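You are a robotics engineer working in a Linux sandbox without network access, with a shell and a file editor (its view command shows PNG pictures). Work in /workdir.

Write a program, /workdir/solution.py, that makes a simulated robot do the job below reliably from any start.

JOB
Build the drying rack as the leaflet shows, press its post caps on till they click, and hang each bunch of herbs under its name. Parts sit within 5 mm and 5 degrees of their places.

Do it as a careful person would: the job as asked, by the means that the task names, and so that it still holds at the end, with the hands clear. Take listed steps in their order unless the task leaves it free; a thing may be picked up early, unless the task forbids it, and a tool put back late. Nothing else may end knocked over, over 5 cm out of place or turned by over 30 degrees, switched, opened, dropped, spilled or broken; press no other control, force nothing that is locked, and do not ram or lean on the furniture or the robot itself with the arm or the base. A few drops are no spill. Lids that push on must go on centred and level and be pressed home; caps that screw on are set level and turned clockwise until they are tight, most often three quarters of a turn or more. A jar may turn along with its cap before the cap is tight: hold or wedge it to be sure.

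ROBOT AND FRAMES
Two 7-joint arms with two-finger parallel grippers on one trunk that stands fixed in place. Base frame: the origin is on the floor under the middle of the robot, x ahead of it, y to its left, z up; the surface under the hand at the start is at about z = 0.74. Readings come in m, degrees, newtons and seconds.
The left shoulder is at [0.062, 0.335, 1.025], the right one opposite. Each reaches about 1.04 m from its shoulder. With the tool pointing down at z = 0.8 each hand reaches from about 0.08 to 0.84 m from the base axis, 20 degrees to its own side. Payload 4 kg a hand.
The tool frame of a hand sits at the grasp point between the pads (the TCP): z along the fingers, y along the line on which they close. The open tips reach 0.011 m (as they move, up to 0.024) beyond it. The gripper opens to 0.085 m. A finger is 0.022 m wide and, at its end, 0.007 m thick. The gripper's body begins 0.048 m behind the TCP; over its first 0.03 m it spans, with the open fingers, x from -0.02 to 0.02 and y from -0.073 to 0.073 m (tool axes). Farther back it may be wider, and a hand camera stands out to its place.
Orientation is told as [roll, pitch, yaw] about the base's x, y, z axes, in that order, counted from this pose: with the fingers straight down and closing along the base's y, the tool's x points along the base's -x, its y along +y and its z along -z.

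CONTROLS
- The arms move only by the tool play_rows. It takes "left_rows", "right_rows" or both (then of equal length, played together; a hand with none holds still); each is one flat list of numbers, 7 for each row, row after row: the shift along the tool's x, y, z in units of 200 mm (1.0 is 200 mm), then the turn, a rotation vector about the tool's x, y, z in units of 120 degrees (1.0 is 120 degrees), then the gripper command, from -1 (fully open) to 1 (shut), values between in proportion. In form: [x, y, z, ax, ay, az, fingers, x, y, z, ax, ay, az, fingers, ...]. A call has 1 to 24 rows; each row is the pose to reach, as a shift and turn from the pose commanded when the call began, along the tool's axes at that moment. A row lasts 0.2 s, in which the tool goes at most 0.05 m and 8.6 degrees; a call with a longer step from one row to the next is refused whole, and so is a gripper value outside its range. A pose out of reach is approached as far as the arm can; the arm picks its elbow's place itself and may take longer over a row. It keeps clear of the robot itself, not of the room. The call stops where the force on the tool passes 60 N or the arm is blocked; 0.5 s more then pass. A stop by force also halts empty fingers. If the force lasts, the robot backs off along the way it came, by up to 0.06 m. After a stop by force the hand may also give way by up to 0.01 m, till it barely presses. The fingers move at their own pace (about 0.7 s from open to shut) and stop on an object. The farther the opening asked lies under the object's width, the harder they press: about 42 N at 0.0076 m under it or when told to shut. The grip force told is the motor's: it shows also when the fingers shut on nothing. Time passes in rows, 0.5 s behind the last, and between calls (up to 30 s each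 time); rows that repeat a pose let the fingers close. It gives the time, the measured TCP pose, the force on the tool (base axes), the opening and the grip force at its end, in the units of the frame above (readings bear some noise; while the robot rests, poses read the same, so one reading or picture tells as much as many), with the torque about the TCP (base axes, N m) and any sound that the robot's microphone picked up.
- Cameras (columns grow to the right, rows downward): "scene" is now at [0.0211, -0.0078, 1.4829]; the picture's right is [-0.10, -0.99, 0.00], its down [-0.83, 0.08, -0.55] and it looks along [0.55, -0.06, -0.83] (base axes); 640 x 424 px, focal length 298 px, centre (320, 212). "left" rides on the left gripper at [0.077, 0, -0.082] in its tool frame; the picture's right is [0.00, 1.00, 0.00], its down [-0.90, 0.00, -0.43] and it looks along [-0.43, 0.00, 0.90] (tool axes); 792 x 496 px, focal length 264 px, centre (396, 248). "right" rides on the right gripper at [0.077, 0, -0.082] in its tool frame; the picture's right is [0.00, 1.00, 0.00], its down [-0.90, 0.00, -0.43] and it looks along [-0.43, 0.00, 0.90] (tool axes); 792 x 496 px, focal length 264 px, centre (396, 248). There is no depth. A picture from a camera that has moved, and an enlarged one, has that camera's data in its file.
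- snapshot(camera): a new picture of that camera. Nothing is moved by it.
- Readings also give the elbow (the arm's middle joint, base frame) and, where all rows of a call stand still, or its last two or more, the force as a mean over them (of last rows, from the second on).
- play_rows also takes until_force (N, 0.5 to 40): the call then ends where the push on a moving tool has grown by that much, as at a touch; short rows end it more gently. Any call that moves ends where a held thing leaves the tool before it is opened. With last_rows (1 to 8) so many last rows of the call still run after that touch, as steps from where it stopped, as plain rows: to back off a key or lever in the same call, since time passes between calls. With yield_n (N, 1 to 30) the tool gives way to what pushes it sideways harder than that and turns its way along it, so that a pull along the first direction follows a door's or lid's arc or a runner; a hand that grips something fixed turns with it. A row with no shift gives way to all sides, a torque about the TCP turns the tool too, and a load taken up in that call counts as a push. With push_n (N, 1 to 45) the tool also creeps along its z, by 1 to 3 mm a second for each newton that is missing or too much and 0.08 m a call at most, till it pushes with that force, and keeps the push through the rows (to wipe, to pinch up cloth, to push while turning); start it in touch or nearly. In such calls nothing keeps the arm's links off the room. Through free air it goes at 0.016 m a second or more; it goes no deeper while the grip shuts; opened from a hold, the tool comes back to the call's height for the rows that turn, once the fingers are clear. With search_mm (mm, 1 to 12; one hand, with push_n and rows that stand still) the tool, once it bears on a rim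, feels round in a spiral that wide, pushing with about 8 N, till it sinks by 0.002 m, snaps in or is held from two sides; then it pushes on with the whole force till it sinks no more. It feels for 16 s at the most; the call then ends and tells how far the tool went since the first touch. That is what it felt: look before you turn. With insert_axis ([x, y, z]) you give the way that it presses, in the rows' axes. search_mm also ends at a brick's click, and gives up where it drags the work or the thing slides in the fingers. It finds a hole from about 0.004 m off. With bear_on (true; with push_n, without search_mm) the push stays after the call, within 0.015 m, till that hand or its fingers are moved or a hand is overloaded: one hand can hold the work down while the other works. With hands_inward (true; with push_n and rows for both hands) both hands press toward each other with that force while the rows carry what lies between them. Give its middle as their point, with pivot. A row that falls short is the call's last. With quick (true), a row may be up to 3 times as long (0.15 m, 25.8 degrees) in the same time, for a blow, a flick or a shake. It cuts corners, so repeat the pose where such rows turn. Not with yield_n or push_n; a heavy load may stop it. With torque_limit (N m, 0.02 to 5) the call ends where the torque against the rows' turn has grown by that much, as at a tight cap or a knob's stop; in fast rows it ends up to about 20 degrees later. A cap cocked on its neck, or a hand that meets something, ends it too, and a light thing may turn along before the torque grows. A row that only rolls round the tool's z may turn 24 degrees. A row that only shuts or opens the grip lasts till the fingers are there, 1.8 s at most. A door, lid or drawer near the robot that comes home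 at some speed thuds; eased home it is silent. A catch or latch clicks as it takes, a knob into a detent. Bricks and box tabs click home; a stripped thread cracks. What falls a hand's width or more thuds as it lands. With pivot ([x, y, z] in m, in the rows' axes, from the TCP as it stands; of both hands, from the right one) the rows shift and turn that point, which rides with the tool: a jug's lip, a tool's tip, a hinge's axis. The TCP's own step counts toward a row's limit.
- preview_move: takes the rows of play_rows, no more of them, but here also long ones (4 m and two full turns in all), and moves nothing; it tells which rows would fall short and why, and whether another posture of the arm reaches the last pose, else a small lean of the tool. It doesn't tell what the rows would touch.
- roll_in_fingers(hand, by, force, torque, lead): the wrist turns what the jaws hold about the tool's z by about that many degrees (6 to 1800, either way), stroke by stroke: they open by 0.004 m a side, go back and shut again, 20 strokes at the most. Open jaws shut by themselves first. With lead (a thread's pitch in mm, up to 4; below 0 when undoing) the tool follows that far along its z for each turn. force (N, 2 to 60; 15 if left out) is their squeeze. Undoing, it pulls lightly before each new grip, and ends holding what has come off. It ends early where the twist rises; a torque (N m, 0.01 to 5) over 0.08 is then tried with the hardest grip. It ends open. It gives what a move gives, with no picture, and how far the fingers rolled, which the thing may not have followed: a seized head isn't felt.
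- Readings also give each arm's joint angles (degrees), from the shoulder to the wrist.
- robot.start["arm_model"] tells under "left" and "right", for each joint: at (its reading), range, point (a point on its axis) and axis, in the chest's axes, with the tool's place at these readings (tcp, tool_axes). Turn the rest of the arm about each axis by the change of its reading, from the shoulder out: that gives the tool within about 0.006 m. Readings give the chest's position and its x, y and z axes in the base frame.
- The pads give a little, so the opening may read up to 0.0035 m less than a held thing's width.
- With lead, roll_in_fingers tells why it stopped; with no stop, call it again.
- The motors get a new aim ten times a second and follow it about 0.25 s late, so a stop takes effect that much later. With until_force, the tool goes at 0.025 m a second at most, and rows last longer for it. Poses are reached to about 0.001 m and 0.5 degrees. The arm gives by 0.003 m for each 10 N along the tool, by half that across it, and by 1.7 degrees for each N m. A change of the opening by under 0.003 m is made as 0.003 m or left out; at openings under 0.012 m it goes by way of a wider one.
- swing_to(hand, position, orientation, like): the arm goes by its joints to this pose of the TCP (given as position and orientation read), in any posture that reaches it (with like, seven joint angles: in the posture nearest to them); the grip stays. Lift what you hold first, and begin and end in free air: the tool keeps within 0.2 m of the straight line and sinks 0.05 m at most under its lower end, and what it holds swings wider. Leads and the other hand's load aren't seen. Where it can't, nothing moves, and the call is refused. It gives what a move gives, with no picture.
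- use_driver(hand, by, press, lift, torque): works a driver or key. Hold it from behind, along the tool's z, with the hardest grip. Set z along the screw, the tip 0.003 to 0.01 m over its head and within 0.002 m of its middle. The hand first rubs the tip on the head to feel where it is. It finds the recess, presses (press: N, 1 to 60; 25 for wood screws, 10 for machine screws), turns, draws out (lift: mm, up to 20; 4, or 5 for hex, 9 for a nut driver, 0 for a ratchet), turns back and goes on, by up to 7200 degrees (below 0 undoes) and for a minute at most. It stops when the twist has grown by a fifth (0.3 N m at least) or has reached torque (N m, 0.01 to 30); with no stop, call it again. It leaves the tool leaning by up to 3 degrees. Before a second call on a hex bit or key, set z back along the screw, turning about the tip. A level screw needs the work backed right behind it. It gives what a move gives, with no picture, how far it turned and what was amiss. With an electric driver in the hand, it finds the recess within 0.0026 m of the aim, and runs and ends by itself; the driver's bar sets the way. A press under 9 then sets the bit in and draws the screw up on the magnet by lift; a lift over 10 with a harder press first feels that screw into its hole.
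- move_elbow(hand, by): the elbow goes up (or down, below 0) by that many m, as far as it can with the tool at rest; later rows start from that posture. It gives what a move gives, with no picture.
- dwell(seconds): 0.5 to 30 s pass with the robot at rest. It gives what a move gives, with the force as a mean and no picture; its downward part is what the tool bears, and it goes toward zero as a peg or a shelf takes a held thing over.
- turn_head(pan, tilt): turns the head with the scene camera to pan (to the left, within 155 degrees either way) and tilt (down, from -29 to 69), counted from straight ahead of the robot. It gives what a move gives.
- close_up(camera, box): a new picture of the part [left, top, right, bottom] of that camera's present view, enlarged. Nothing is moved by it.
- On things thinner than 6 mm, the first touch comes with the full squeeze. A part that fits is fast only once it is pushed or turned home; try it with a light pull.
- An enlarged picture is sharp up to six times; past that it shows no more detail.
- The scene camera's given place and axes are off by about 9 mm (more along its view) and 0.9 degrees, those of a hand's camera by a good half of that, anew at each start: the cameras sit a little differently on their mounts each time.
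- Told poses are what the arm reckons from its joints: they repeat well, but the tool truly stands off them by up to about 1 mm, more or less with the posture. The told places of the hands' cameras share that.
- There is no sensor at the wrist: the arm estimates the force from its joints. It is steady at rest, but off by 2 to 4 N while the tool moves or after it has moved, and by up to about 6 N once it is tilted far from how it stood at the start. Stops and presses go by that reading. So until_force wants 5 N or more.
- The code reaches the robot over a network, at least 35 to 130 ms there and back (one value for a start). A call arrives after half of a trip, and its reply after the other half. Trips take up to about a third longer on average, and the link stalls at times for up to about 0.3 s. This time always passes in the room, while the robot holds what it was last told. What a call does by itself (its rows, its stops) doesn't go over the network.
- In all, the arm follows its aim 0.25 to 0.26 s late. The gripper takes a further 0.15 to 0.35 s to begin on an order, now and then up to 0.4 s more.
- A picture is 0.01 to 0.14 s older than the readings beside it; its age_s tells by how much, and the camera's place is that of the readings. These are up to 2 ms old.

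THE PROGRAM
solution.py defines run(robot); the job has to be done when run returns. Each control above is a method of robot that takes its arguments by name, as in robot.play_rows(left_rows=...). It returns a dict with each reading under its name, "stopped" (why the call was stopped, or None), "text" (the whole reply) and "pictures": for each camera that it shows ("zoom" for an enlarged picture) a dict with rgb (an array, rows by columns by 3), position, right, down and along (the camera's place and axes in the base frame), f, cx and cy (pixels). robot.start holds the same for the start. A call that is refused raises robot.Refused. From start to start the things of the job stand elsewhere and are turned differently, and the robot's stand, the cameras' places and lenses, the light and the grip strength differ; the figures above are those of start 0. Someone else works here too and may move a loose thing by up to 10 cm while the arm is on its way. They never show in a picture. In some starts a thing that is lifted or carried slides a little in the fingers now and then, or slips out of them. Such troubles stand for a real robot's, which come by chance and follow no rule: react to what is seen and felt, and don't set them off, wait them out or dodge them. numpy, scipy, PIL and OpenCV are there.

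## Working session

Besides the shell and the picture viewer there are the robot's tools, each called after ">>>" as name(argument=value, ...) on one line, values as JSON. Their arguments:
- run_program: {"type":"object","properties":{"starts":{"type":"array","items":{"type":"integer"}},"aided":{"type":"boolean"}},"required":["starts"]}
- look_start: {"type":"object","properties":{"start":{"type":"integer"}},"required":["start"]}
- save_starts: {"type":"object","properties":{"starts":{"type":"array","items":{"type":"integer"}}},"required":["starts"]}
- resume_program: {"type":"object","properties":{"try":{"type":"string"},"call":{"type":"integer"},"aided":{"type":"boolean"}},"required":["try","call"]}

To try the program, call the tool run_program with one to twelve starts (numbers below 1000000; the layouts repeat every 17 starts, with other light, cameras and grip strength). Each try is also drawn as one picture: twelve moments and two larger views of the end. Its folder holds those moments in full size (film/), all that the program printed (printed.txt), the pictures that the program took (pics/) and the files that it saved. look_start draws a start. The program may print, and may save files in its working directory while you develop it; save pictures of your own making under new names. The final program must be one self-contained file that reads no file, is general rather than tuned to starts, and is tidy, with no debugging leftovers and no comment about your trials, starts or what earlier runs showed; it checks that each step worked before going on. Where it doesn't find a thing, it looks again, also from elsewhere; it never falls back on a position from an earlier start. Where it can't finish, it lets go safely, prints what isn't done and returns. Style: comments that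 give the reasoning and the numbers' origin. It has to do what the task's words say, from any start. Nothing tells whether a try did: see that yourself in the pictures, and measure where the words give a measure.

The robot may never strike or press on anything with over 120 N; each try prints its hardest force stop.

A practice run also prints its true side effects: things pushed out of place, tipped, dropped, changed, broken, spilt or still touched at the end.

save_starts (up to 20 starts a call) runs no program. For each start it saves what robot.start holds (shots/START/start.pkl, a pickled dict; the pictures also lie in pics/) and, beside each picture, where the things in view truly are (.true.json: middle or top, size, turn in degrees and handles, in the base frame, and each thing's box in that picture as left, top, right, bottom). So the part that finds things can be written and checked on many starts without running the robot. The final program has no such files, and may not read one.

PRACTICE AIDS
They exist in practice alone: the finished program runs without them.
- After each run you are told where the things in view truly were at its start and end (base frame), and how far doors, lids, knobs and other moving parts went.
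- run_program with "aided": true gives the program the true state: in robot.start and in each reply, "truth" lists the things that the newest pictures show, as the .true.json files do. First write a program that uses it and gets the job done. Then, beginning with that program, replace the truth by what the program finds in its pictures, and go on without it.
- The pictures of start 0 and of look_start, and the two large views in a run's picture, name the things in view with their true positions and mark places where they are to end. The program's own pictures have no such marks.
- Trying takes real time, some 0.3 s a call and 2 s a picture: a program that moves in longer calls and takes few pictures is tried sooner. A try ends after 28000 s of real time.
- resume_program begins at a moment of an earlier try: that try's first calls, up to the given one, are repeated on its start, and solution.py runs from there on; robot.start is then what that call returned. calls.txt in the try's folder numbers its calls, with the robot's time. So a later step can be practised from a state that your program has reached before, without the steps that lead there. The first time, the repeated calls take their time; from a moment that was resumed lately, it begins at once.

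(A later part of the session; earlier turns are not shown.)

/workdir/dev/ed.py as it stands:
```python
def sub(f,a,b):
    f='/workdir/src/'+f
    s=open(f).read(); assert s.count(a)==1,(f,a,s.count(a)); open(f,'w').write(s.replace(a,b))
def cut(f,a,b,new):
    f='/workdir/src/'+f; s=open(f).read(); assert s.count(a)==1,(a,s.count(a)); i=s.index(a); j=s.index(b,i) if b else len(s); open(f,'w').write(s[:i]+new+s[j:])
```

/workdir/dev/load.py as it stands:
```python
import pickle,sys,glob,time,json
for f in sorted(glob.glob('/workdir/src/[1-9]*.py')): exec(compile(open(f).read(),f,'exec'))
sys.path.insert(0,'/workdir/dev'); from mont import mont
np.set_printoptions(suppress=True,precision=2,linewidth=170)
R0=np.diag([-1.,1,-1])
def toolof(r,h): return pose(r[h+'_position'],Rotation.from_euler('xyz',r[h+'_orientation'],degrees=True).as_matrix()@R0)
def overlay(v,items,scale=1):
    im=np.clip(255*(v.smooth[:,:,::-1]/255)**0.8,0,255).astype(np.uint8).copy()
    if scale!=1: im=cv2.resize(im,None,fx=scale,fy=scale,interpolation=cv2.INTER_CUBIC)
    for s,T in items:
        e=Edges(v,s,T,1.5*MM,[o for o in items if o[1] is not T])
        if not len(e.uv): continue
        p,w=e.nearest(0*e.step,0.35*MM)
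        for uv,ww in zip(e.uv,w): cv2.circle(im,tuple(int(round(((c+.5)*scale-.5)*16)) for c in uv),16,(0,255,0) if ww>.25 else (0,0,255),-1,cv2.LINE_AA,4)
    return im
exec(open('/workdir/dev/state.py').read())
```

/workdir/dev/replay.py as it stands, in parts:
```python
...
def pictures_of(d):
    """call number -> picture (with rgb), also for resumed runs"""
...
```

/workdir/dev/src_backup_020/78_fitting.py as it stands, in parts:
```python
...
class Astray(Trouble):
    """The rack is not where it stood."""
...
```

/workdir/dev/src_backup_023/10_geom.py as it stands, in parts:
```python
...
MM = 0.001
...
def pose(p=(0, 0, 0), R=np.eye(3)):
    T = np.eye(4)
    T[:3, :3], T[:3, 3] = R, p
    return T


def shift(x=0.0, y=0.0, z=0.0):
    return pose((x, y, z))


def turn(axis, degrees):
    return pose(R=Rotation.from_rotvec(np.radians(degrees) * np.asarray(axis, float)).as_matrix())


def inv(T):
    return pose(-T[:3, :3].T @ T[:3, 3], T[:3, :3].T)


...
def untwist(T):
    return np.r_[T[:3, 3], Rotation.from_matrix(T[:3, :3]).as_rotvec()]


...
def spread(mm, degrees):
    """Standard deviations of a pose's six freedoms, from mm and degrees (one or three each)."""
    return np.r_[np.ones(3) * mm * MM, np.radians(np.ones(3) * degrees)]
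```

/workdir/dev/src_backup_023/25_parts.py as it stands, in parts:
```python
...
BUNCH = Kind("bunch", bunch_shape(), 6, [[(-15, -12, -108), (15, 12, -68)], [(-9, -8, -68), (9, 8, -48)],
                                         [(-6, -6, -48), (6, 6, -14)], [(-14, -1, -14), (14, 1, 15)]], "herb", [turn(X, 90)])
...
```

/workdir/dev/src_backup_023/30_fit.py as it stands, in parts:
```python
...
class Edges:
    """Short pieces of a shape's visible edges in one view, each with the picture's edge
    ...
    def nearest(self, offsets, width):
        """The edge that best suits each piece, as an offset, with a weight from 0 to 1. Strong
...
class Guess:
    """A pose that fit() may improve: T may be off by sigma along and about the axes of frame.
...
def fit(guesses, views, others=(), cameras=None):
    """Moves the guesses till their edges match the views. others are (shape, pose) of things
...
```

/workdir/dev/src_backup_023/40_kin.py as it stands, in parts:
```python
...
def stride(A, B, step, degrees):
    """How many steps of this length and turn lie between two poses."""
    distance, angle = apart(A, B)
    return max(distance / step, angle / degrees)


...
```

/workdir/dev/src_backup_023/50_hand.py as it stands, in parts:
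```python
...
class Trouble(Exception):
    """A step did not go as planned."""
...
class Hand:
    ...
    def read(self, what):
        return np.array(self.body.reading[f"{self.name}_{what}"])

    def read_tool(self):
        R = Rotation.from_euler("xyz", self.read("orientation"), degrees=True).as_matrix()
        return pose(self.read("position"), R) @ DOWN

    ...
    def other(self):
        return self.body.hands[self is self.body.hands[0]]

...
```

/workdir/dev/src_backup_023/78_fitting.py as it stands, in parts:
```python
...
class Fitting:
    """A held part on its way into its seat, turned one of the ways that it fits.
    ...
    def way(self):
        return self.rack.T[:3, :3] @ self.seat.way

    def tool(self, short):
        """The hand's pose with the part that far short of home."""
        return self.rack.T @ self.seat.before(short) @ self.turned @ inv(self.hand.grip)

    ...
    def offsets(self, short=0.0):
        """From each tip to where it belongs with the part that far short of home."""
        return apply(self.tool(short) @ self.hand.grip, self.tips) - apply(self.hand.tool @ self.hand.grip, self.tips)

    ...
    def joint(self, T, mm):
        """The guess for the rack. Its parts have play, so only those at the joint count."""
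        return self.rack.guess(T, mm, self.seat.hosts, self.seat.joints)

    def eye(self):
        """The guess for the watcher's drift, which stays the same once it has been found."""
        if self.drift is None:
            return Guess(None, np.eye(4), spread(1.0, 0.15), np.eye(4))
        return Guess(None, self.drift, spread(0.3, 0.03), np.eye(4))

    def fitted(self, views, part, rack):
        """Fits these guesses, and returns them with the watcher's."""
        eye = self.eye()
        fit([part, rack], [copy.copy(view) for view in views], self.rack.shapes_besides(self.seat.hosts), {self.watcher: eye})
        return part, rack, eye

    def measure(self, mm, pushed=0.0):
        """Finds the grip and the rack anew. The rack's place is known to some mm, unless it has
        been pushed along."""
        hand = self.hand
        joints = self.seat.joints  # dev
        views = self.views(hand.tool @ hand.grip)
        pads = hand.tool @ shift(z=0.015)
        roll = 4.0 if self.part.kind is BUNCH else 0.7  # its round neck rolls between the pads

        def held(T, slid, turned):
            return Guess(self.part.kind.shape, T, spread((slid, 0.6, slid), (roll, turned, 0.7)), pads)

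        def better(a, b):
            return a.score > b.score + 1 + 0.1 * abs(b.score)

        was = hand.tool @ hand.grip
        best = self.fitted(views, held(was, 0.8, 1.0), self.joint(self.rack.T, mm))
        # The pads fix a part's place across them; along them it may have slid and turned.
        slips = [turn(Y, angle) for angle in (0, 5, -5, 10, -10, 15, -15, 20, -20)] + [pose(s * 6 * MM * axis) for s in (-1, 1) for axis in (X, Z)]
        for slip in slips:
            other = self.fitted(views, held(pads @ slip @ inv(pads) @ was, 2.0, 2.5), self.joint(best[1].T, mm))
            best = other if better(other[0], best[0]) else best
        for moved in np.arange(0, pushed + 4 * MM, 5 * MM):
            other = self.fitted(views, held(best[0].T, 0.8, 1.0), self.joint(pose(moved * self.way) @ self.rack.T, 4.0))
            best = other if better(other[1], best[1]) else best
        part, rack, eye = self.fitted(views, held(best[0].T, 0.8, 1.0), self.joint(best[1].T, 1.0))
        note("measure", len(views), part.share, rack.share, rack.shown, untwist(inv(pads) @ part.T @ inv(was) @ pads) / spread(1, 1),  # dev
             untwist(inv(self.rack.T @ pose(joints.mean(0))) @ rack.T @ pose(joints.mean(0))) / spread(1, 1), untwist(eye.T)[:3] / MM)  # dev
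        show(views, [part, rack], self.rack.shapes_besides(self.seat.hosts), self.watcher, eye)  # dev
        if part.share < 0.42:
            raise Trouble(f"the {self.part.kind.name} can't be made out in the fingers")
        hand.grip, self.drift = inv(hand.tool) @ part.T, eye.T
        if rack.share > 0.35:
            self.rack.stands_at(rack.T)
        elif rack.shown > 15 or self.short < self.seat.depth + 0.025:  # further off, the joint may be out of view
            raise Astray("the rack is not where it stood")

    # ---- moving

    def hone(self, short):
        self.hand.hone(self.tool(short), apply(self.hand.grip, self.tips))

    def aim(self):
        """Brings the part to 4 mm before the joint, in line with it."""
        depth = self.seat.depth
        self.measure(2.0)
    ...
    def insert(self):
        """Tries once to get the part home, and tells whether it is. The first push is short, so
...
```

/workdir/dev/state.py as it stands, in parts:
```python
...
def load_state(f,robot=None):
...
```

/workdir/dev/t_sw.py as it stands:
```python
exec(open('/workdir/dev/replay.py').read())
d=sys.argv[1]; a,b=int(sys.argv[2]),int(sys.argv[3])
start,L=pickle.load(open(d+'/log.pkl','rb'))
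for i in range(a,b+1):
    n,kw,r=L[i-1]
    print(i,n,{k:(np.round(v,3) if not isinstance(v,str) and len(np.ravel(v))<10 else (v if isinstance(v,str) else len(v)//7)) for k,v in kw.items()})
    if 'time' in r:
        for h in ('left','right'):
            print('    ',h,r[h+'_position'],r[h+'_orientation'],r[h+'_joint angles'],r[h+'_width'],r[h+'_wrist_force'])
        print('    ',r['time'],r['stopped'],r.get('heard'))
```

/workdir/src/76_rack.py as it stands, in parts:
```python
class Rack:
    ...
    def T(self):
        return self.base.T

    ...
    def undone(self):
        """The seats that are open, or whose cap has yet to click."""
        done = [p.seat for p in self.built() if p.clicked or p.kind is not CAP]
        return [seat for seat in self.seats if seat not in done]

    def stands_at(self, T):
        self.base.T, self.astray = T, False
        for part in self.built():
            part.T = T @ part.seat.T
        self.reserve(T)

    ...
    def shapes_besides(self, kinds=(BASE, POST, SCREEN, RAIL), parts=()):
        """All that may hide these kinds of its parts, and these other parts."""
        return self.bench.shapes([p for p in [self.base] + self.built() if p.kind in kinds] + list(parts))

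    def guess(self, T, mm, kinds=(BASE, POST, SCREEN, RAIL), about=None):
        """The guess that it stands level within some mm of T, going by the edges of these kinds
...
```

View /workdir/pics/m2.png

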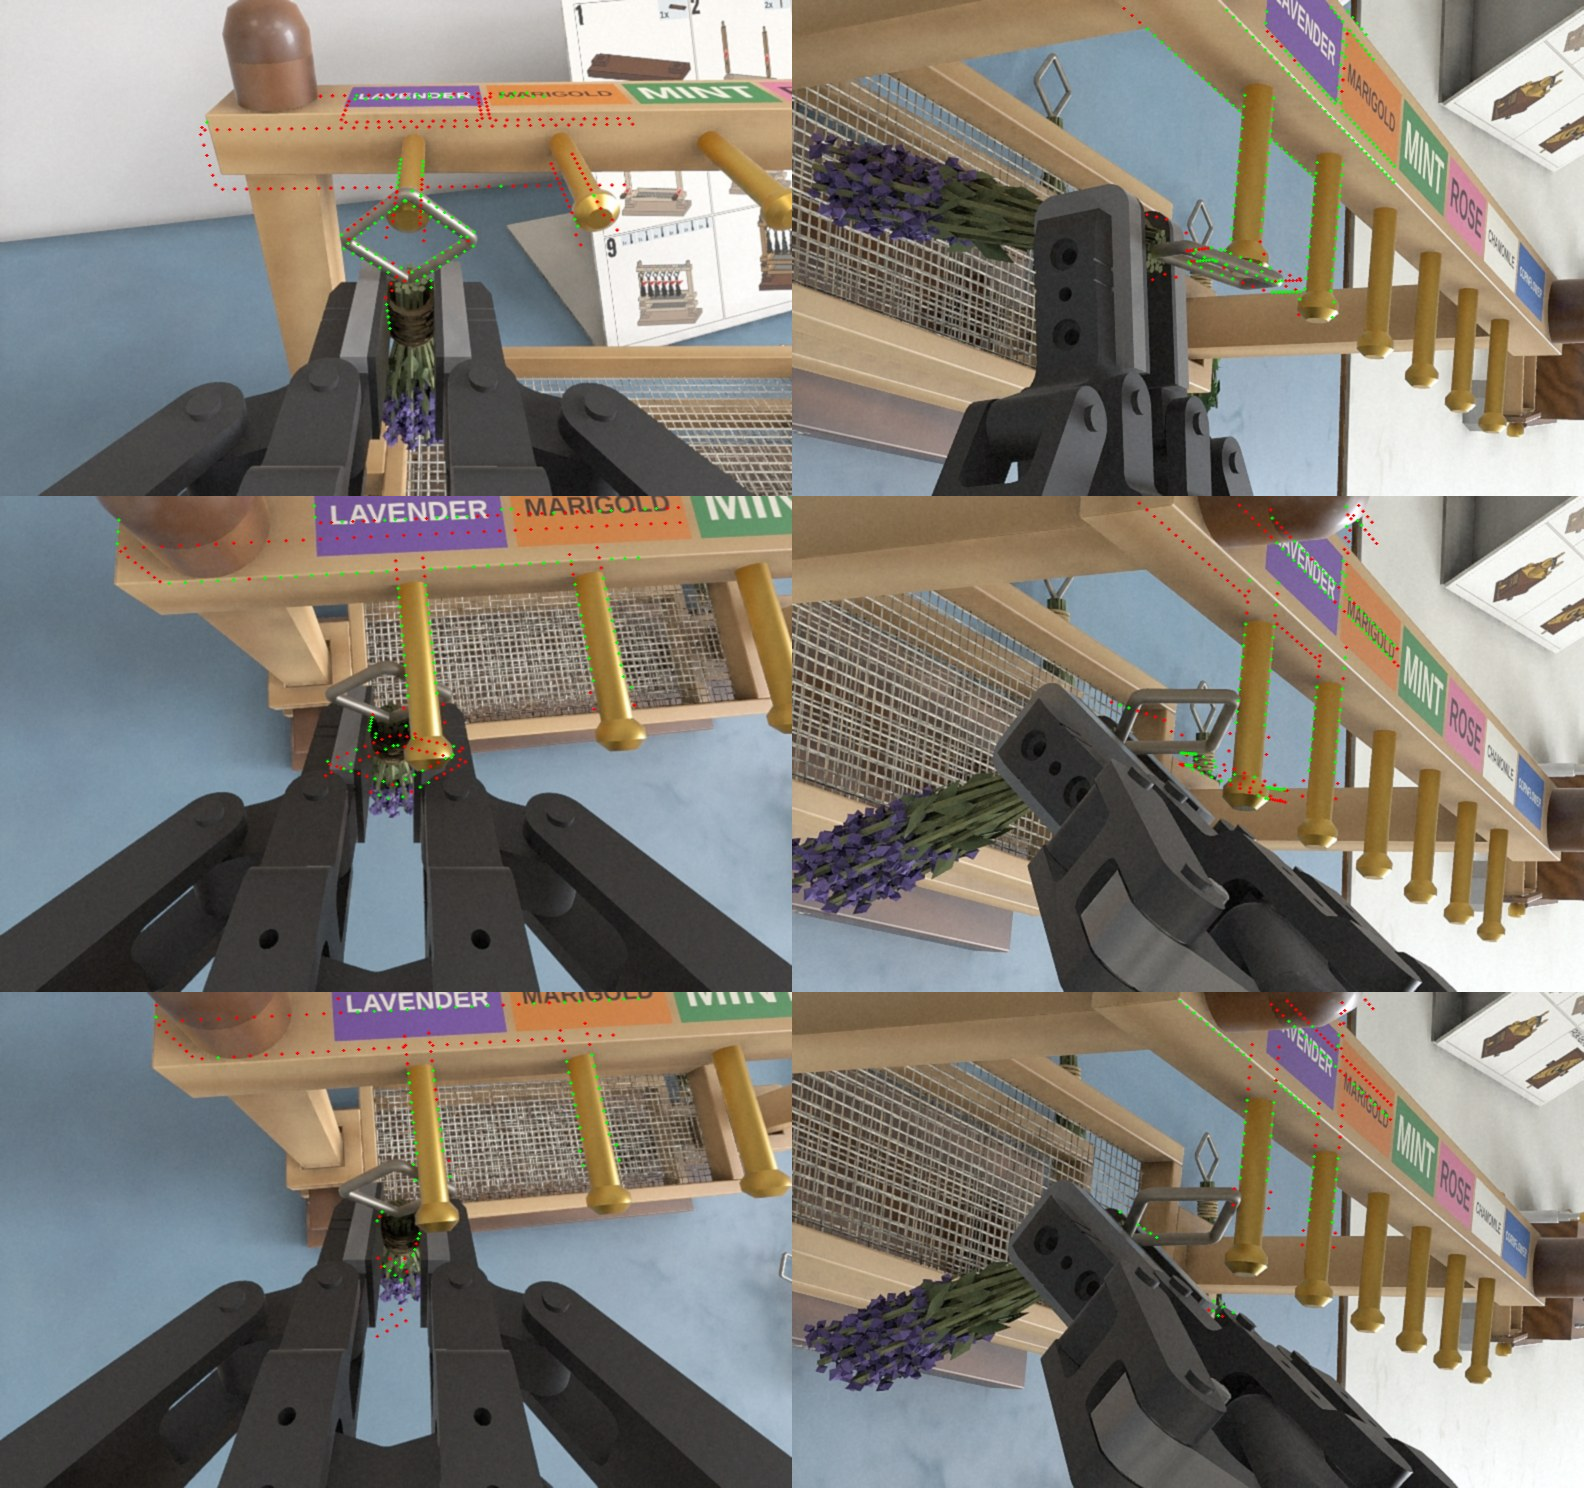

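```bash
cd /workdir && python3 dev/t_sw.py runs/026_start71 562 575 | cut -c1-220; awk '{n=substr($1,2)+0} n>=565 && n<=574' runs/026_start71/notes.txt | cut -c1-200
```

```text
562 close_up {'camera': 'left', 'box': array([312, 131, 469, 229])}
563 play_rows {'right_rows': 4}
     left [0.5533, 0.2126, 1.0703] [63.5, 5.8, -166.4] [-13.4, 27.0, 9.2, 100.9, -69.3, 80.3, 43.7] 0.0851 [-1.3, -1.2, -3.8]
     right [0.6064, 0.0633, 0.9715] [6.0, 38.6, 167.8] [36.7, 49.2, -33.1, 64.7, 66.0, 76.5, -93.3] 0.0123 [0.2, 1.0, 1.0]
     950.1 None None
564 close_up {'camera': 'right', 'box': array([124, 150, 644, 476])}
565 close_up {'camera': 'left', 'box': array([307, 138, 472, 242])}
566 play_rows {'right_rows': 2}
     left [0.5533, 0.2126, 1.0703] [63.5, 5.8, -166.4] [-13.4, 27.0, 9.2, 100.9, -69.3, 80.3, 43.7] 0.0851 [-1.6, -1.2, -3.8]
     right [0.6065, 0.0632, 0.9715] [6.0, 38.6, 167.8] [36.7, 49.2, -33.1, 64.7, 66.0, 76.5, -93.2] 0.0123 [0.2, 1.2, 1.3]
     952.2 None None
567 play_rows {'left_rows': 13}
     left [0.3203, 0.5205, 1.0788] [0.4, -0.2, -135.2] [-11.6, 1.3, 26.1, 99.3, -1.1, 79.7, -6.8] 0.0851 [1.5, 0.0, -2.1]
     right [0.6064, 0.0632, 0.9715] [6.0, 38.6, 167.8] [36.7, 49.2, -33.1, 64.7, 66.0, 76.5, -93.2] 0.0123 [0.0, 1.0, 0.5]
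     962.1 None None
568 play_rows {'right_rows': 21}
     left [0.3204, 0.5204, 1.0789] [0.4, -0.2, -135.3] [-11.6, 1.3, 26.1, 99.3, -1.0, 79.7, -6.8] 0.0851 [1.7, 0.6, -1.3]
     right [0.3473, -0.4117, 0.9109] [20.6, -25.1, 130.8] [-35.5, 37.5, -34.9, 97.9, 16.7, 83.8, -50.8] 0.0117 [2.4, -0.3, -0.7]
     967.9 None pop, pop
569 play_rows {'right_rows': 21}
     left [0.3204, 0.5204, 1.0788] [0.4, -0.2, -135.3] [-11.6, 1.3, 26.1, 99.3, -1.0, 79.7, -6.8] 0.0851 [0.2, -0.5, -1.2]
     right [0.3885, -0.5884, 0.8121] [15.4, -78.9, 10.6] [-106.5, 76.2, -34.3, 109.9, -49.0, 50.6, -22.1] 0.0117 [1.0, 3.2, 2.0]
     972.6 None None
570 play_rows {'right_rows': 6}
     left [0.3204, 0.5207, 1.0787] [0.4, -0.2, -135.2] [-11.6, 1.4, 26.1, 99.3, -1.0, 79.6, -6.8] 0.0851 [-0.9, -0.4, -3.1]
     right [0.3902, -0.5892, 0.7829] [9.5, -76.5, 16.3] [-105.3, 78.0, -33.1, 109.0, -49.1, 47.9, -20.0] 0.0117 [7.7, -1.4, 9.7]
     974.4 None None
571 play_rows {'right_rows': 11, 'until_force': np.int64(6)}
     left [0.3205, 0.5213, 1.0785] [0.4, -0.2, -135.3] [-11.6, 1.3, 26.1, 99.3, -1.0, 79.6, -6.9] 0.0851 [-0.9, -0.5, -1.8]
     right [0.3892, -0.5901, 0.7857] [8.0, -76.8, 17.8] [-105.5, 77.9, -33.1, 108.8, -48.9, 48.4, -19.9] 0.0117 [0.7, 0.7, 1.0]
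     975.1 stopped in row 1 (right hand): the force on the tool changed by as much as was asked; the commanded pose now lies on the row's line, as far along as the tool got None
572 play_rows {'right_rows': array([0.  , 0.  , 0.  , 0.  , 0.  , 0.  , 0.47])}
     left [0.3203, 0.5211, 1.079] [0.4, -0.2, -135.3] [-11.7, 1.3, 26.2, 99.2, -1.1, 79.7, -6.7] 0.0851 [-0.6, -2.2, -1.3]
     right [0.3898, -0.5907, 0.7835] [7.8, -77.0, 17.8] [-105.7, 78.3, -33.1, 108.9, -49.2, 48.1, -19.4] 0.018 [0.6, 0.9, 0.6]
     975.6 stopped in row 1 (right hand): the force on the tool passed its limit at 60 N (the readings are from after the stop); the commanded pose is now the measured one None
573 play_rows {'right_rows': 8}
     left [0.3203, 0.521, 1.079] [0.4, -0.2, -135.3] [-11.7, 1.4, 26.2, 99.2, -1.1, 79.7, -6.7] 0.0851 [-0.8, -2.2, -1.1]
     right [0.3282, -0.6208, 0.7985] [8.0, -77.0, 17.6] [-110.3, 73.9, -28.2, 105.3, -43.3, 58.7, -23.5] 0.0209 [0.4, 0.4, 0.3]
     977.8 None None
574 close_up {'camera': 'right', 'box': array([308, 160, 440, 243])}
575 play_rows {'right_rows': 11}
     left [0.3202, 0.5211, 1.079] [0.4, -0.2, -135.3] [-11.7, 1.3, 26.2, 99.2, -1.1, 79.7, -6.7] 0.0851 [-0.3, -0.4, -1.2]
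     right [0.3746, -0.6137, 0.8441] [0.6, -22.6, 42.8] [-67.1, 34.9, -13.0, 106.8, -21.2, 45.3, -65.1] 0.0209 [1.2, 1.5, -0.8]
     981.4 None None
[565 950s] measure 2 0.62 0.49 266 [ -2.91  -0.5    0.11 -10.86  10.91  -1.02] [ 2.08 -0.97 -0.31  0.05 -0.01  0.67] [1.83 1.81 1.15]
[566 952s] TROUBLE the bunch sits too askew in the fingers
[566 952s] CHECKPOINT 11
[566 952s] aside bunch 196 8.53 [ 0.41 -0.57  0.76]
[566 952s] rows left 2 to [-9.93  1.1  27.3  99.25 -0.51 79.78 -7.69] strain 0.04 0.0
[567 962s] rows right 4 to [-105.72   75.97  -33.21  109.84  -50.13   51.68  -21.07] strain 1.13 0.8
[568 968s] REPLY heard: pop, pop
[572 976s] REPLY stopped in row 1 (right hand): the force on the tool passed its limit at 60 N (the readings are from after the stop); the commanded pose is now the measured one
[574 978s] confirm bunch 0.0 0.83 92 [10.44 -1.88 -2.52  4.    7.44  1.91]
[574 978s] CHECKPOINT 11
[574 978s] fill the bunch for peg 1 right 6.25 [ 0.41 -0.58  0.76]
[574 978s] rows right 3 to [-67.54  34.68 -13.47 107.29 -21.13  44.38 -65.16] strain 0.12 0.1
```

```bash
cd /workdir && cat > dev/t_m.py <<'E'
"""t_m.py run [from to]: replays the measurements of a run's fittings on the logged pictures"""
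exec(open('/workdir/dev/replay.py').read())
import re
if os.environ.get('OLD'): exec(open('/workdir/dev/src_backup_026/78_fitting.py').read())
d=sys.argv[1]; lo,hi=(int(a) for a in sys.argv[2:4]) if len(sys.argv)>2 else (0,9999)
start,L=pickle.load(open(d+'/log.pkl','rb')); pics=pictures_of(d)
notes=[(int(l.split()[0][1:]),l.split()[2:]) for l in open(d+'/notes.txt') if re.match(r'\[\d+ \d+s\] ',l)]
class Feed:
    class Refused(Exception): pass
    def __getattr__(s,name):
        def f(camera,box=None):
            p=s.pics[camera]; p=dict(p,rgb=cv2.imread(p['file'])[:,:,::-1]); return {'pictures':{'zoom':p,camera:p}}
        return f
feed=Feed(); last={}
def note(*a): last[a[0]]=a
def show(views,guesses,others=(),watcher=None,eye=None):
    last['g']=guesses; last['show']=(views,guesses,others,watcher,eye)
    if os.environ.get('PIC'):
        ims=[]
        for v in views:
            v=copy.copy(v)
            if v.camera is watcher: v.T=v.T@eye.T
            im=np.clip(255*(v.smooth[:,:,::-1]/255)**0.8,0,255).astype(np.uint8).copy()
            for g in guesses:
                e=Edges(v,g.shape,g.T,1.5*MM,[(o.shape,o.T) for o in guesses if o is not g]+list(others),g.keep)
                if len(e.uv):
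                    for uv,ww in zip(e.uv,e.nearest(0*e.step,0.35*MM)[1]): cv2.circle(im,tuple(int(round(c*16)) for c in uv),16,(0,255,0) if ww>.25 else (0,0,255),-1,cv2.LINE_AA,4)
            ims.append(im)
        cv2.imwrite(f'/tmp/fit_{n}.jpg',np.hstack(ims))
F=None; prev=''; state=None; pushed=0
for n,w in notes:
    if w[0]=='CHECKPOINT': state=n; F=None
    if w[0]=='measure' and lo<=n<=hi:
        k=int(w[1]); own=pics[n-k+1]
        if F is None:
            B=load_state(f'{d}/state_{state}.pkl',feed); hand=B.hands[own['camera']=='right']; seat=B.rack.undone()[0]
        B.body.reading=[r for _,_,r in L[:n] if 'time' in r][-1]
        for h in B.hands: h.tool=h.read_tool()
        first=F is None
        if first:
            F=min((Fitting(B.rack,hand,seat,t) for t in seat.turns),key=lambda f:stride(f.tool(seat.depth+0.04),hand.tool,0.01,5))
            F.watcher=hand.other.camera if k==2 else None
        feed.pics={pics[i]['camera']:pics[i] for i in range(n-k+1,n+1)}
        t=time.process_time(); res=''
        try: F.measure(2.0 if first or prev=='reach' else 1.5 if prev=='groped' else 0.7,pushed=max(0,before-F.short)*(F.way[2]>-0.5) if prev=='pushed' else 0)
        except Trouble as e: res=str(e)
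        p,r=last['g']; m=last['measure']; before=F.short
        print(d[5:],n,seat.kind.name,k,'F' if first else prev[:4],'part',round(p.share,2),p.shown,'rack',round(r.share,2),r.shown,'score',round(p.score+r.score),'slip',np.round(m[5],1),'eye',np.round(m[7],1),'off',np.round(F.offsets().mean(0)@B.rack.T[:3,:3]/MM,1),round(time.process_time()-t,1),res,flush=True)
    prev=w[0]
E
cp -r src dev/src_backup_026; python3 dev/t_m.py runs/026_start71 515 566 | sed -E 's/ +/ /g; s/\[ /[/g'
```

```text
026_start71 524 bunch 2 F part 0.64 129 rack 0.5 266 score 37 slip [-0.1 0. 0.7 1.9 0.6 -0.2] eye [-0.3 1.3 0.6] off [1.8 60.1 -0.6] 3.0 
026_start71 528 bunch 2 meas part 0.61 151 rack 0.51 327 score 44 slip [-0.1 -0.1 -0.6 -2.3 -1.6 0.1] eye [-0.6 1.5 0.8] off [-0.2 31.6 -0.5] 2.5 
026_start71 533 bunch 2 push part 0.63 161 rack 0.48 337 score 47 slip [-0.1 0. -0.7 0.8 -0.5 -0.1] eye [-0.6 1.4 0.9] off [0.7 21.7 -0.3] 3.3 
026_start71 536 bunch 2 reac part 0.69 146 rack 0.43 283 score 33 slip [0. 0. 0.9 0.9 1.9 -0.1] eye [-0.4 1.4 0.9] off [-0.9 39.7 0.7] 2.4 
026_start71 539 bunch 2 meas part 0.65 146 rack 0.46 330 score 33 slip [0.2 -0. -0.2 -2. -0. 0.2] eye [-0.2 1.5 0.9] off [0. 31.6 0.7] 2.5 
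026_start71 544 bunch 2 push part 0.69 152 rack 0.55 397 score 63 slip [-0.1 -0.1 -1.8 1.3 13.4 0. ] eye [0.1 1.5 0.9] off [-0.6 18.8 0.2] 3.4 
026_start71 547 bunch 2 reac part 0.68 152 rack 0.5 336 score 56 slip [-0.1 -0. -0.5 0.6 4.5 -0.2] eye [0.3 1.6 0.9] off [-0.9 34.9 1.5] 2.6 
026_start71 551 bunch 2 meas part 0.64 162 rack 0.59 375 score 77 slip [4.6 0.5 -4.8 2. 3. -0.2] eye [0.9 2.3 1.1] off [-0.6 31.1 -5.2] 2.6 
026_start71 554 bunch 2 aim part 0.56 170 rack 0.63 320 score 59 slip [2.5 -0.1 4.6 0.5 14.2 0.6] eye [1.8 2.1 1.1] off [0.2 28.3 3.8] 2.6 
026_start71 557 bunch 2 aim part 0.53 158 rack 0.62 240 score 48 slip [4. 0.6 -2.1 4.5 7.6 0.6] eye [1.9 1.7 1.1] off [-2.2 30.9 -3.8] 2.5 
026_start71 562 bunch 2 push part 0.5 152 rack 0.55 356 score 42 slip [0.4 0. 0.6 -3. 18.6 -1.1] eye [1.7 1.7 1.1] off [6.5 25.3 -0.3] 3.3 
026_start71 565 bunch 2 reac part 0.62 40 rack 0.49 266 score 29 slip [-2.9 -0.5 0.1 -10.9 10.9 -1. ] eye [1.8 1.8 1.2] off [15.7 41.8 3.3] 2.3 
```

```bash
cd /workdir && python3 - <<'E'
import sys; sys.path.insert(0,'/workdir/dev')
from ed import sub, cut
cut('78_fitting.py','    def eye(self):','    # ---- moving','''    def eye(self):
        """The guess for the watcher's drift, which stays the same once it has been found."""
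        if self.drift is None:
            return Guess(None, np.eye(4), spread(1.0, 0.15), np.eye(4))
        return Guess(None, self.drift, spread(0.3, 0.03), np.eye(4))

    def fitted(self, views, part, rack, eye=None):
        """Fits these guesses, and returns them with the watcher's."""
        eye = eye or self.eye()
        fit([part, rack], [copy.copy(view) for view in views], self.rack.shapes_besides(self.seat.hosts), {self.watcher: eye})
        return part, rack, eye

    def measure(self, mm, pushed=0.0):
        """Finds the grip and the rack anew. The rack's place is known to some mm, unless it has
        been pushed along. Edges have false rests, so the fit starts over from whatever may have
        happened, and a new result counts if it is clearly better."""
        hand = self.hand
        joints = self.seat.joints  # dev
        views = self.views(hand.tool @ hand.grip)
        was, pads = hand.tool @ hand.grip, hand.tool @ shift(z=0.015)
        roll = 4.0 if self.part.kind is BUNCH else 0.7  # its round neck rolls between the pads

        def held(T, slid=0.8, turned=1.0):
            return Guess(self.part.kind.shape, T, spread((slid, 0.6, slid), (roll, turned, 0.7)), pads)

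        def better(new, old):
            new, old = (sum(guess.score for guess in guesses) for guesses in (new, old))
            return new > old + 1 + 0.1 * abs(old)

        best = self.fitted(views, held(was), self.joint(self.rack.T, mm))
        # The two arms may disagree by some mm. One camera then matches only the part and the
        # other only the rack, till the rack and the watcher are shifted together.
        for move in 3 * MM * np.vstack([Z, -Z, X, -X, Y, -Y]) if self.watcher else ():
            eye = Guess(None, pose(move @ views[1].T[:3, :3]) @ best[2].T, spread(1.0, 0.15), np.eye(4))
            other = self.fitted(views, held(was), self.joint(pose(move) @ best[1].T, 1.5), eye)
            if better(other[:2], best[:2]):
                note("shifted", move / MM, best[0].score, best[1].score, other[0].score, other[1].score)  # dev
                best, self.drift = other, eye.T
        # The pads fix a part's place across them; along them it may have slid and turned.
        slips = [turn(Y, angle) for angle in (0, 5, -5, 10, -10, 15, -15, 20, -20)]
        for slip in slips + [pose(way * 6 * MM) for way in (-X, -Z, X, Z)]:
            other = self.fitted(views, held(pads @ slip @ inv(pads) @ was, 2.0, 2.5), self.joint(best[1].T, mm))
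            best = other if better(other[:1], best[:1]) else best
        for moved in np.arange(0, pushed + 4 * MM, 5 * MM):
            other = self.fitted(views, held(best[0].T), self.joint(pose(moved * self.way) @ self.rack.T, 4.0))
            best = other if better(other[1:2], best[1:2]) else best
        part, rack, eye = self.fitted(views, held(best[0].T), self.joint(best[1].T, 1.0))
        note("measure", len(views), part.share, rack.share, rack.shown, untwist(inv(pads) @ part.T @ inv(was) @ pads) / spread(1, 1),  # dev
             untwist(inv(self.rack.T @ pose(joints.mean(0))) @ rack.T @ pose(joints.mean(0))) / spread(1, 1), untwist(eye.T)[:3] / MM)  # dev
        show(views, [part, rack], self.rack.shapes_besides(self.seat.hosts), self.watcher, eye)  # dev
        if part.share < 0.42:
            raise Trouble(f"the {self.part.kind.name} can't be made out in the fingers")
        hand.grip, self.drift = inv(hand.tool) @ part.T, eye.T
        if rack.share > 0.35:
            self.rack.stands_at(rack.T)
        elif rack.shown > 15 or self.short < self.seat.depth + 0.025:  # further off, the joint may be out of view
            raise Astray("the rack is not where it stood")

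''')
E
sed -i "s/^def note(\*a): last\[a\[0\]\]=a/def note(*a):\n    last[a[0]]=a\n    if a[0]=='shifted': print('   ',*[np.round(x,1) for x in a[1:]])/" dev/t_m.py
PIC=1 python3 dev/t_m.py runs/026_start71 515 566 | sed -E 's/ +/ /g; s/\[ /[/g'
```

```text
 [0. 0. 3.] 23.7 8.7 30.0 61.8
026_start71 524 bunch 2 F part 0.8 128 rack 0.73 260 score 93 slip [-0.3 -0. 0.8 -1.7 -0.2 0. ] eye [3.3 1.9 -0.4] off [0.4 58.8 4.6] 3.4 
026_start71 528 bunch 2 meas part 0.77 147 rack 0.75 329 score 121 slip [-0.1 -0.1 0.2 0.8 -0.1 0.1] eye [3.6 1.7 -0.3] off [-1.9 30.5 5.6] 3.8 
 [0. 0. 3.] 31.1 -14.7 24.9 27.5
 [-0. -0. -3.] 24.9 27.5 12.6 52.8
 [3. 0. 0.] 12.6 52.8 22.6 70.6
026_start71 533 bunch 2 push part 0.67 155 rack 0.66 347 score 91 slip [0.1 0.1 -0.8 0.4 -0.1 -0.2] eye [2. 2.2 1.3] off [-0.6 18.4 4.6] 4.7 
 [-0. -3. -0.] 23.7 61.2 32.5 76.5
026_start71 536 bunch 2 reac part 0.77 146 rack 0.72 374 score 130 slip [-0.3 -0.1 1.5 -0.9 1.3 0.4] eye [3.1 0.2 3.2] off [-1.1 23.7 6.1] 3.8 
 [3. 0. 0.] 33.3 83.6 25.2 132.1
026_start71 539 bunch 2 meas part 0.72 140 rack 0.85 351 score 163 slip [-1. -0.3 2.8 -0.4 -0.1 0.9] eye [2.5 -2.4 2.3] off [-0.2 20. 6.3] 3.9 
 [0. 0. 3.] -12.5 -22.7 -6.8 -22.9
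 [3. 0. 0.] -6.8 -22.9 -0.7 1.5
 [-3. -0. -0.] -0.7 1.5 -4.8 31.8
 [0. 3. 0.] -4.8 31.8 -5.5 114.7
026_start71 544 bunch 2 push part 0.72 151 rack 0.9 363 score 149 slip [-1.8 -0.2 -1.8 -0.8 12.3 0.7] eye [1.8 -1.7 -0.6] off [-0.4 17.8 5.4] 4.3 
026_start71 547 bunch 2 reac part 0.77 150 rack 0.82 396 score 166 slip [-0.4 -0. -1.5 -0.1 3.7 -0. ] eye [2.2 -1.5 -0.4] off [-0.8 24.2 6.7] 3.5 
026_start71 551 bunch 2 meas part 0.74 148 rack 0.89 398 score 202 slip [-0. -0.1 0.6 0.4 1. -0.2] eye [2.1 -1.5 -0.1] off [-0.1 21.7 6.7] 3.8 
 [0. 0. 3.] 33.5 -18.2 28.6 -10.8
 [3. 0. 0.] 28.6 -10.8 23.4 12.4
 [-3. -0. -0.] 23.4 12.4 27.8 16.8
 [0. 3. 0.] 27.8 16.8 29.7 34.7
 [-0. -3. -0.] 29.7 34.7 25.1 74.6
026_start71 554 bunch 2 aim part 0.68 155 rack 0.76 277 score 104 slip [0.8 0.3 -2.9 1. -1.1 -1.3] eye [3. 0.5 -0.2] off [0.8 22.4 12.4] 3.5 
 [0. 0. 3.] 21.5 10.9 14.7 35.4
 [-0. -0. -3.] 14.7 35.4 17.0 52.5
026_start71 557 bunch 2 aim part 0.64 152 rack 0.71 244 score 78 slip [-2.1 0.6 -2.7 3.7 -0.7 0.8] eye [0.9 3.3 1.3] off [-1.2 22.2 9.1] 3.2 
 [0. 0. 3.] -3.2 2.5 -1.0 13.8
 [-0. -0. -3.] -1.0 13.8 -4.8 77.5
 [3. 0. 0.] -4.8 77.5 6.4 83.6
 [-3. -0. -0.] 6.4 83.6 7.3 131.2
026_start71 562 bunch 2 push part 0.72 116 rack 0.79 434 score 155 slip [-0.8 -1.2 5.3 2.6 12.1 0.2] eye [0.2 1.9 1.4] off [4.5 1.6 15.9] 4.4 
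 [0. 0. 3.] 17.6 76.6 14.2 138.2
026_start71 565 bunch 2 reac part 0.69 117 rack 0.9 368 score 163 slip [1.7 -0.2 -1.6 -8.3 -2.6 1.3] eye [1.7 0.1 1. ] off [7.1 9.1 13.3] 3.8 
```

```bash
cd /workdir && python3 - <<'E'
import sys; sys.path.insert(0,'/workdir/dev')
from ed import sub, cut
cut('78_fitting.py','        # The two arms may disagree','        part, rack, eye = self.fitted(views, held(best[0].T), self.joint(best[1].T, 1.0))','''        for moved in np.arange(0, pushed + 4 * MM, 5 * MM):
            other = self.fitted(views, held(was), self.joint(pose(moved * self.way) @ self.rack.T, 4.0))
            best = other if better(other[1:2], best[1:2]) else best
        # The two arms may disagree by some mm. One camera then matches only the part and the
        # other only the rack, till the rack and the watcher are shifted together.
        if self.watcher and self.short > self.seat.depth + 2 * MM:
            for move in 3 * MM * np.array([Z, -Z, X, -X, Y, -Y]):
                eye = Guess(None, pose(move @ views[1].T[:3, :3]) @ best[2].T, spread(1.0, 0.15), np.eye(4))
                other = self.fitted(views, held(was), self.joint(pose(move) @ best[1].T, 1.5), eye)
                if better(other[:2], best[:2]):
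                    note("shifted", move / MM, best[0].score, best[1].score, other[0].score, other[1].score)  # dev
                    best, self.drift = other, eye.T
        # The pads fix a part's place across them; along them it may have slid and turned.
        slips = [turn(Y, angle) for angle in (0, 5, -5, 10, -10, 15, -15, 20, -20)]
        for slip in slips + [pose(way * 6 * MM) for way in (-X, -Z, X, Z)]:
            other = self.fitted(views, held(pads @ slip @ inv(pads) @ was, 2.0, 2.5), self.joint(best[1].T, mm))
            best = other if better(other[:1], best[:1]) else best
''')
E
PIC=1 python3 dev/t_m.py runs/026_start71 515 566 | sed -E 's/ +/ /g; s/\[ /[/g'
```

```text
 [0. 0. 3.] 23.7 8.7 30.0 61.8
026_start71 524 bunch 2 F part 0.8 128 rack 0.73 260 score 93 slip [-0.3 -0. 0.8 -1.7 -0.2 0. ] eye [3.3 1.9 -0.4] off [0.4 58.8 4.6] 3.2 
026_start71 528 bunch 2 meas part 0.77 147 rack 0.75 329 score 121 slip [-0.1 -0.1 0.2 0.8 -0.1 0.1] eye [3.6 1.7 -0.3] off [-1.9 30.5 5.6] 3.4 
026_start71 533 bunch 2 push part 0.75 154 rack 0.76 340 score 119 slip [-0.3 0. 0.4 0.3 0.7 0.1] eye [3.5 1.5 -0.3] off [-0.7 20.5 5.9] 2.9 
026_start71 536 bunch 2 reac part 0.75 144 rack 0.76 373 score 140 slip [-0.1 -0.1 0.9 -0.9 0.7 0.5] eye [3.4 1.1 -0.2] off [-0.9 24.4 6.1] 3.5 
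026_start71 539 bunch 2 meas part 0.69 144 rack 0.78 367 score 145 slip [-0.1 0. -0.1 0.9 -0.5 -0.1] eye [3.3 0.8 -0.2] off [-0.3 20.4 5.9] 2.4 
026_start71 544 bunch 2 push part 0.7 153 rack 0.85 372 score 131 slip [-1.1 -0.2 -1.1 -1.4 13.1 0.9] eye [3.1 0.5 -0.3] off [-0.4 17.7 4.9] 3.1 
026_start71 547 bunch 2 reac part 0.72 152 rack 0.82 398 score 157 slip [-0.8 0. -1.2 -0.5 2.4 -0.6] eye [3.2 0. -0.3] off [-0.4 24.3 6.4] 3.7 
026_start71 551 bunch 2 meas part 0.76 147 rack 0.89 398 score 198 slip [-0.2 -0.2 1.9 0.7 2.1 0.7] eye [3. -0.5 -0.2] off [0. 21.7 6.4] 2.5 
026_start71 554 bunch 2 aim part 0.74 153 rack 0.83 282 score 125 slip [-0.5 0. 0.1 -0. -1. 0. ] eye [2.8 -0.6 -0.1] off [0.7 22.6 12.9] 2.3 
026_start71 557 bunch 2 aim part 0.72 151 rack 0.74 238 score 98 slip [-0.5 -0. -0.5 -0.7 2. 0.3] eye [2.6 -0.5 0.1] off [0.2 25.3 11.3] 2.1 
026_start71 562 bunch 2 push part 0.69 122 rack 0.9 431 score 181 slip [-0.7 -0.2 -0.9 -0.4 6.5 0. ] eye [2.6 -0.5 0.2] off [5.9 3.5 14.2] 3.0 
026_start71 565 bunch 2 reac part 0.7 116 rack 0.89 385 score 151 slip [-0.1 -0.1 -0.1 -0.6 -0. 0.3] eye [2.7 -0.7 0.3] off [7.2 9.2 13.3] 2.4 
```

```bash
cd /workdir && export OMP_NUM_THREADS=1 OPENBLAS_NUM_THREADS=1; mkdir -p /tmp/m; for s in 71 72 73 75 80 82 83 84; do (OLD=1 python3 dev/t_m.py runs/026_start$s > /tmp/m/old$s.txt 2>&1 & python3 dev/t_m.py runs/026_start$s > /tmp/m/new$s.txt 2>&1; wait); done; echo done
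```

```text
Still running in the background as job /tmp/bash_jobs.1000/8583b3ed5daa (pid 9589).
```

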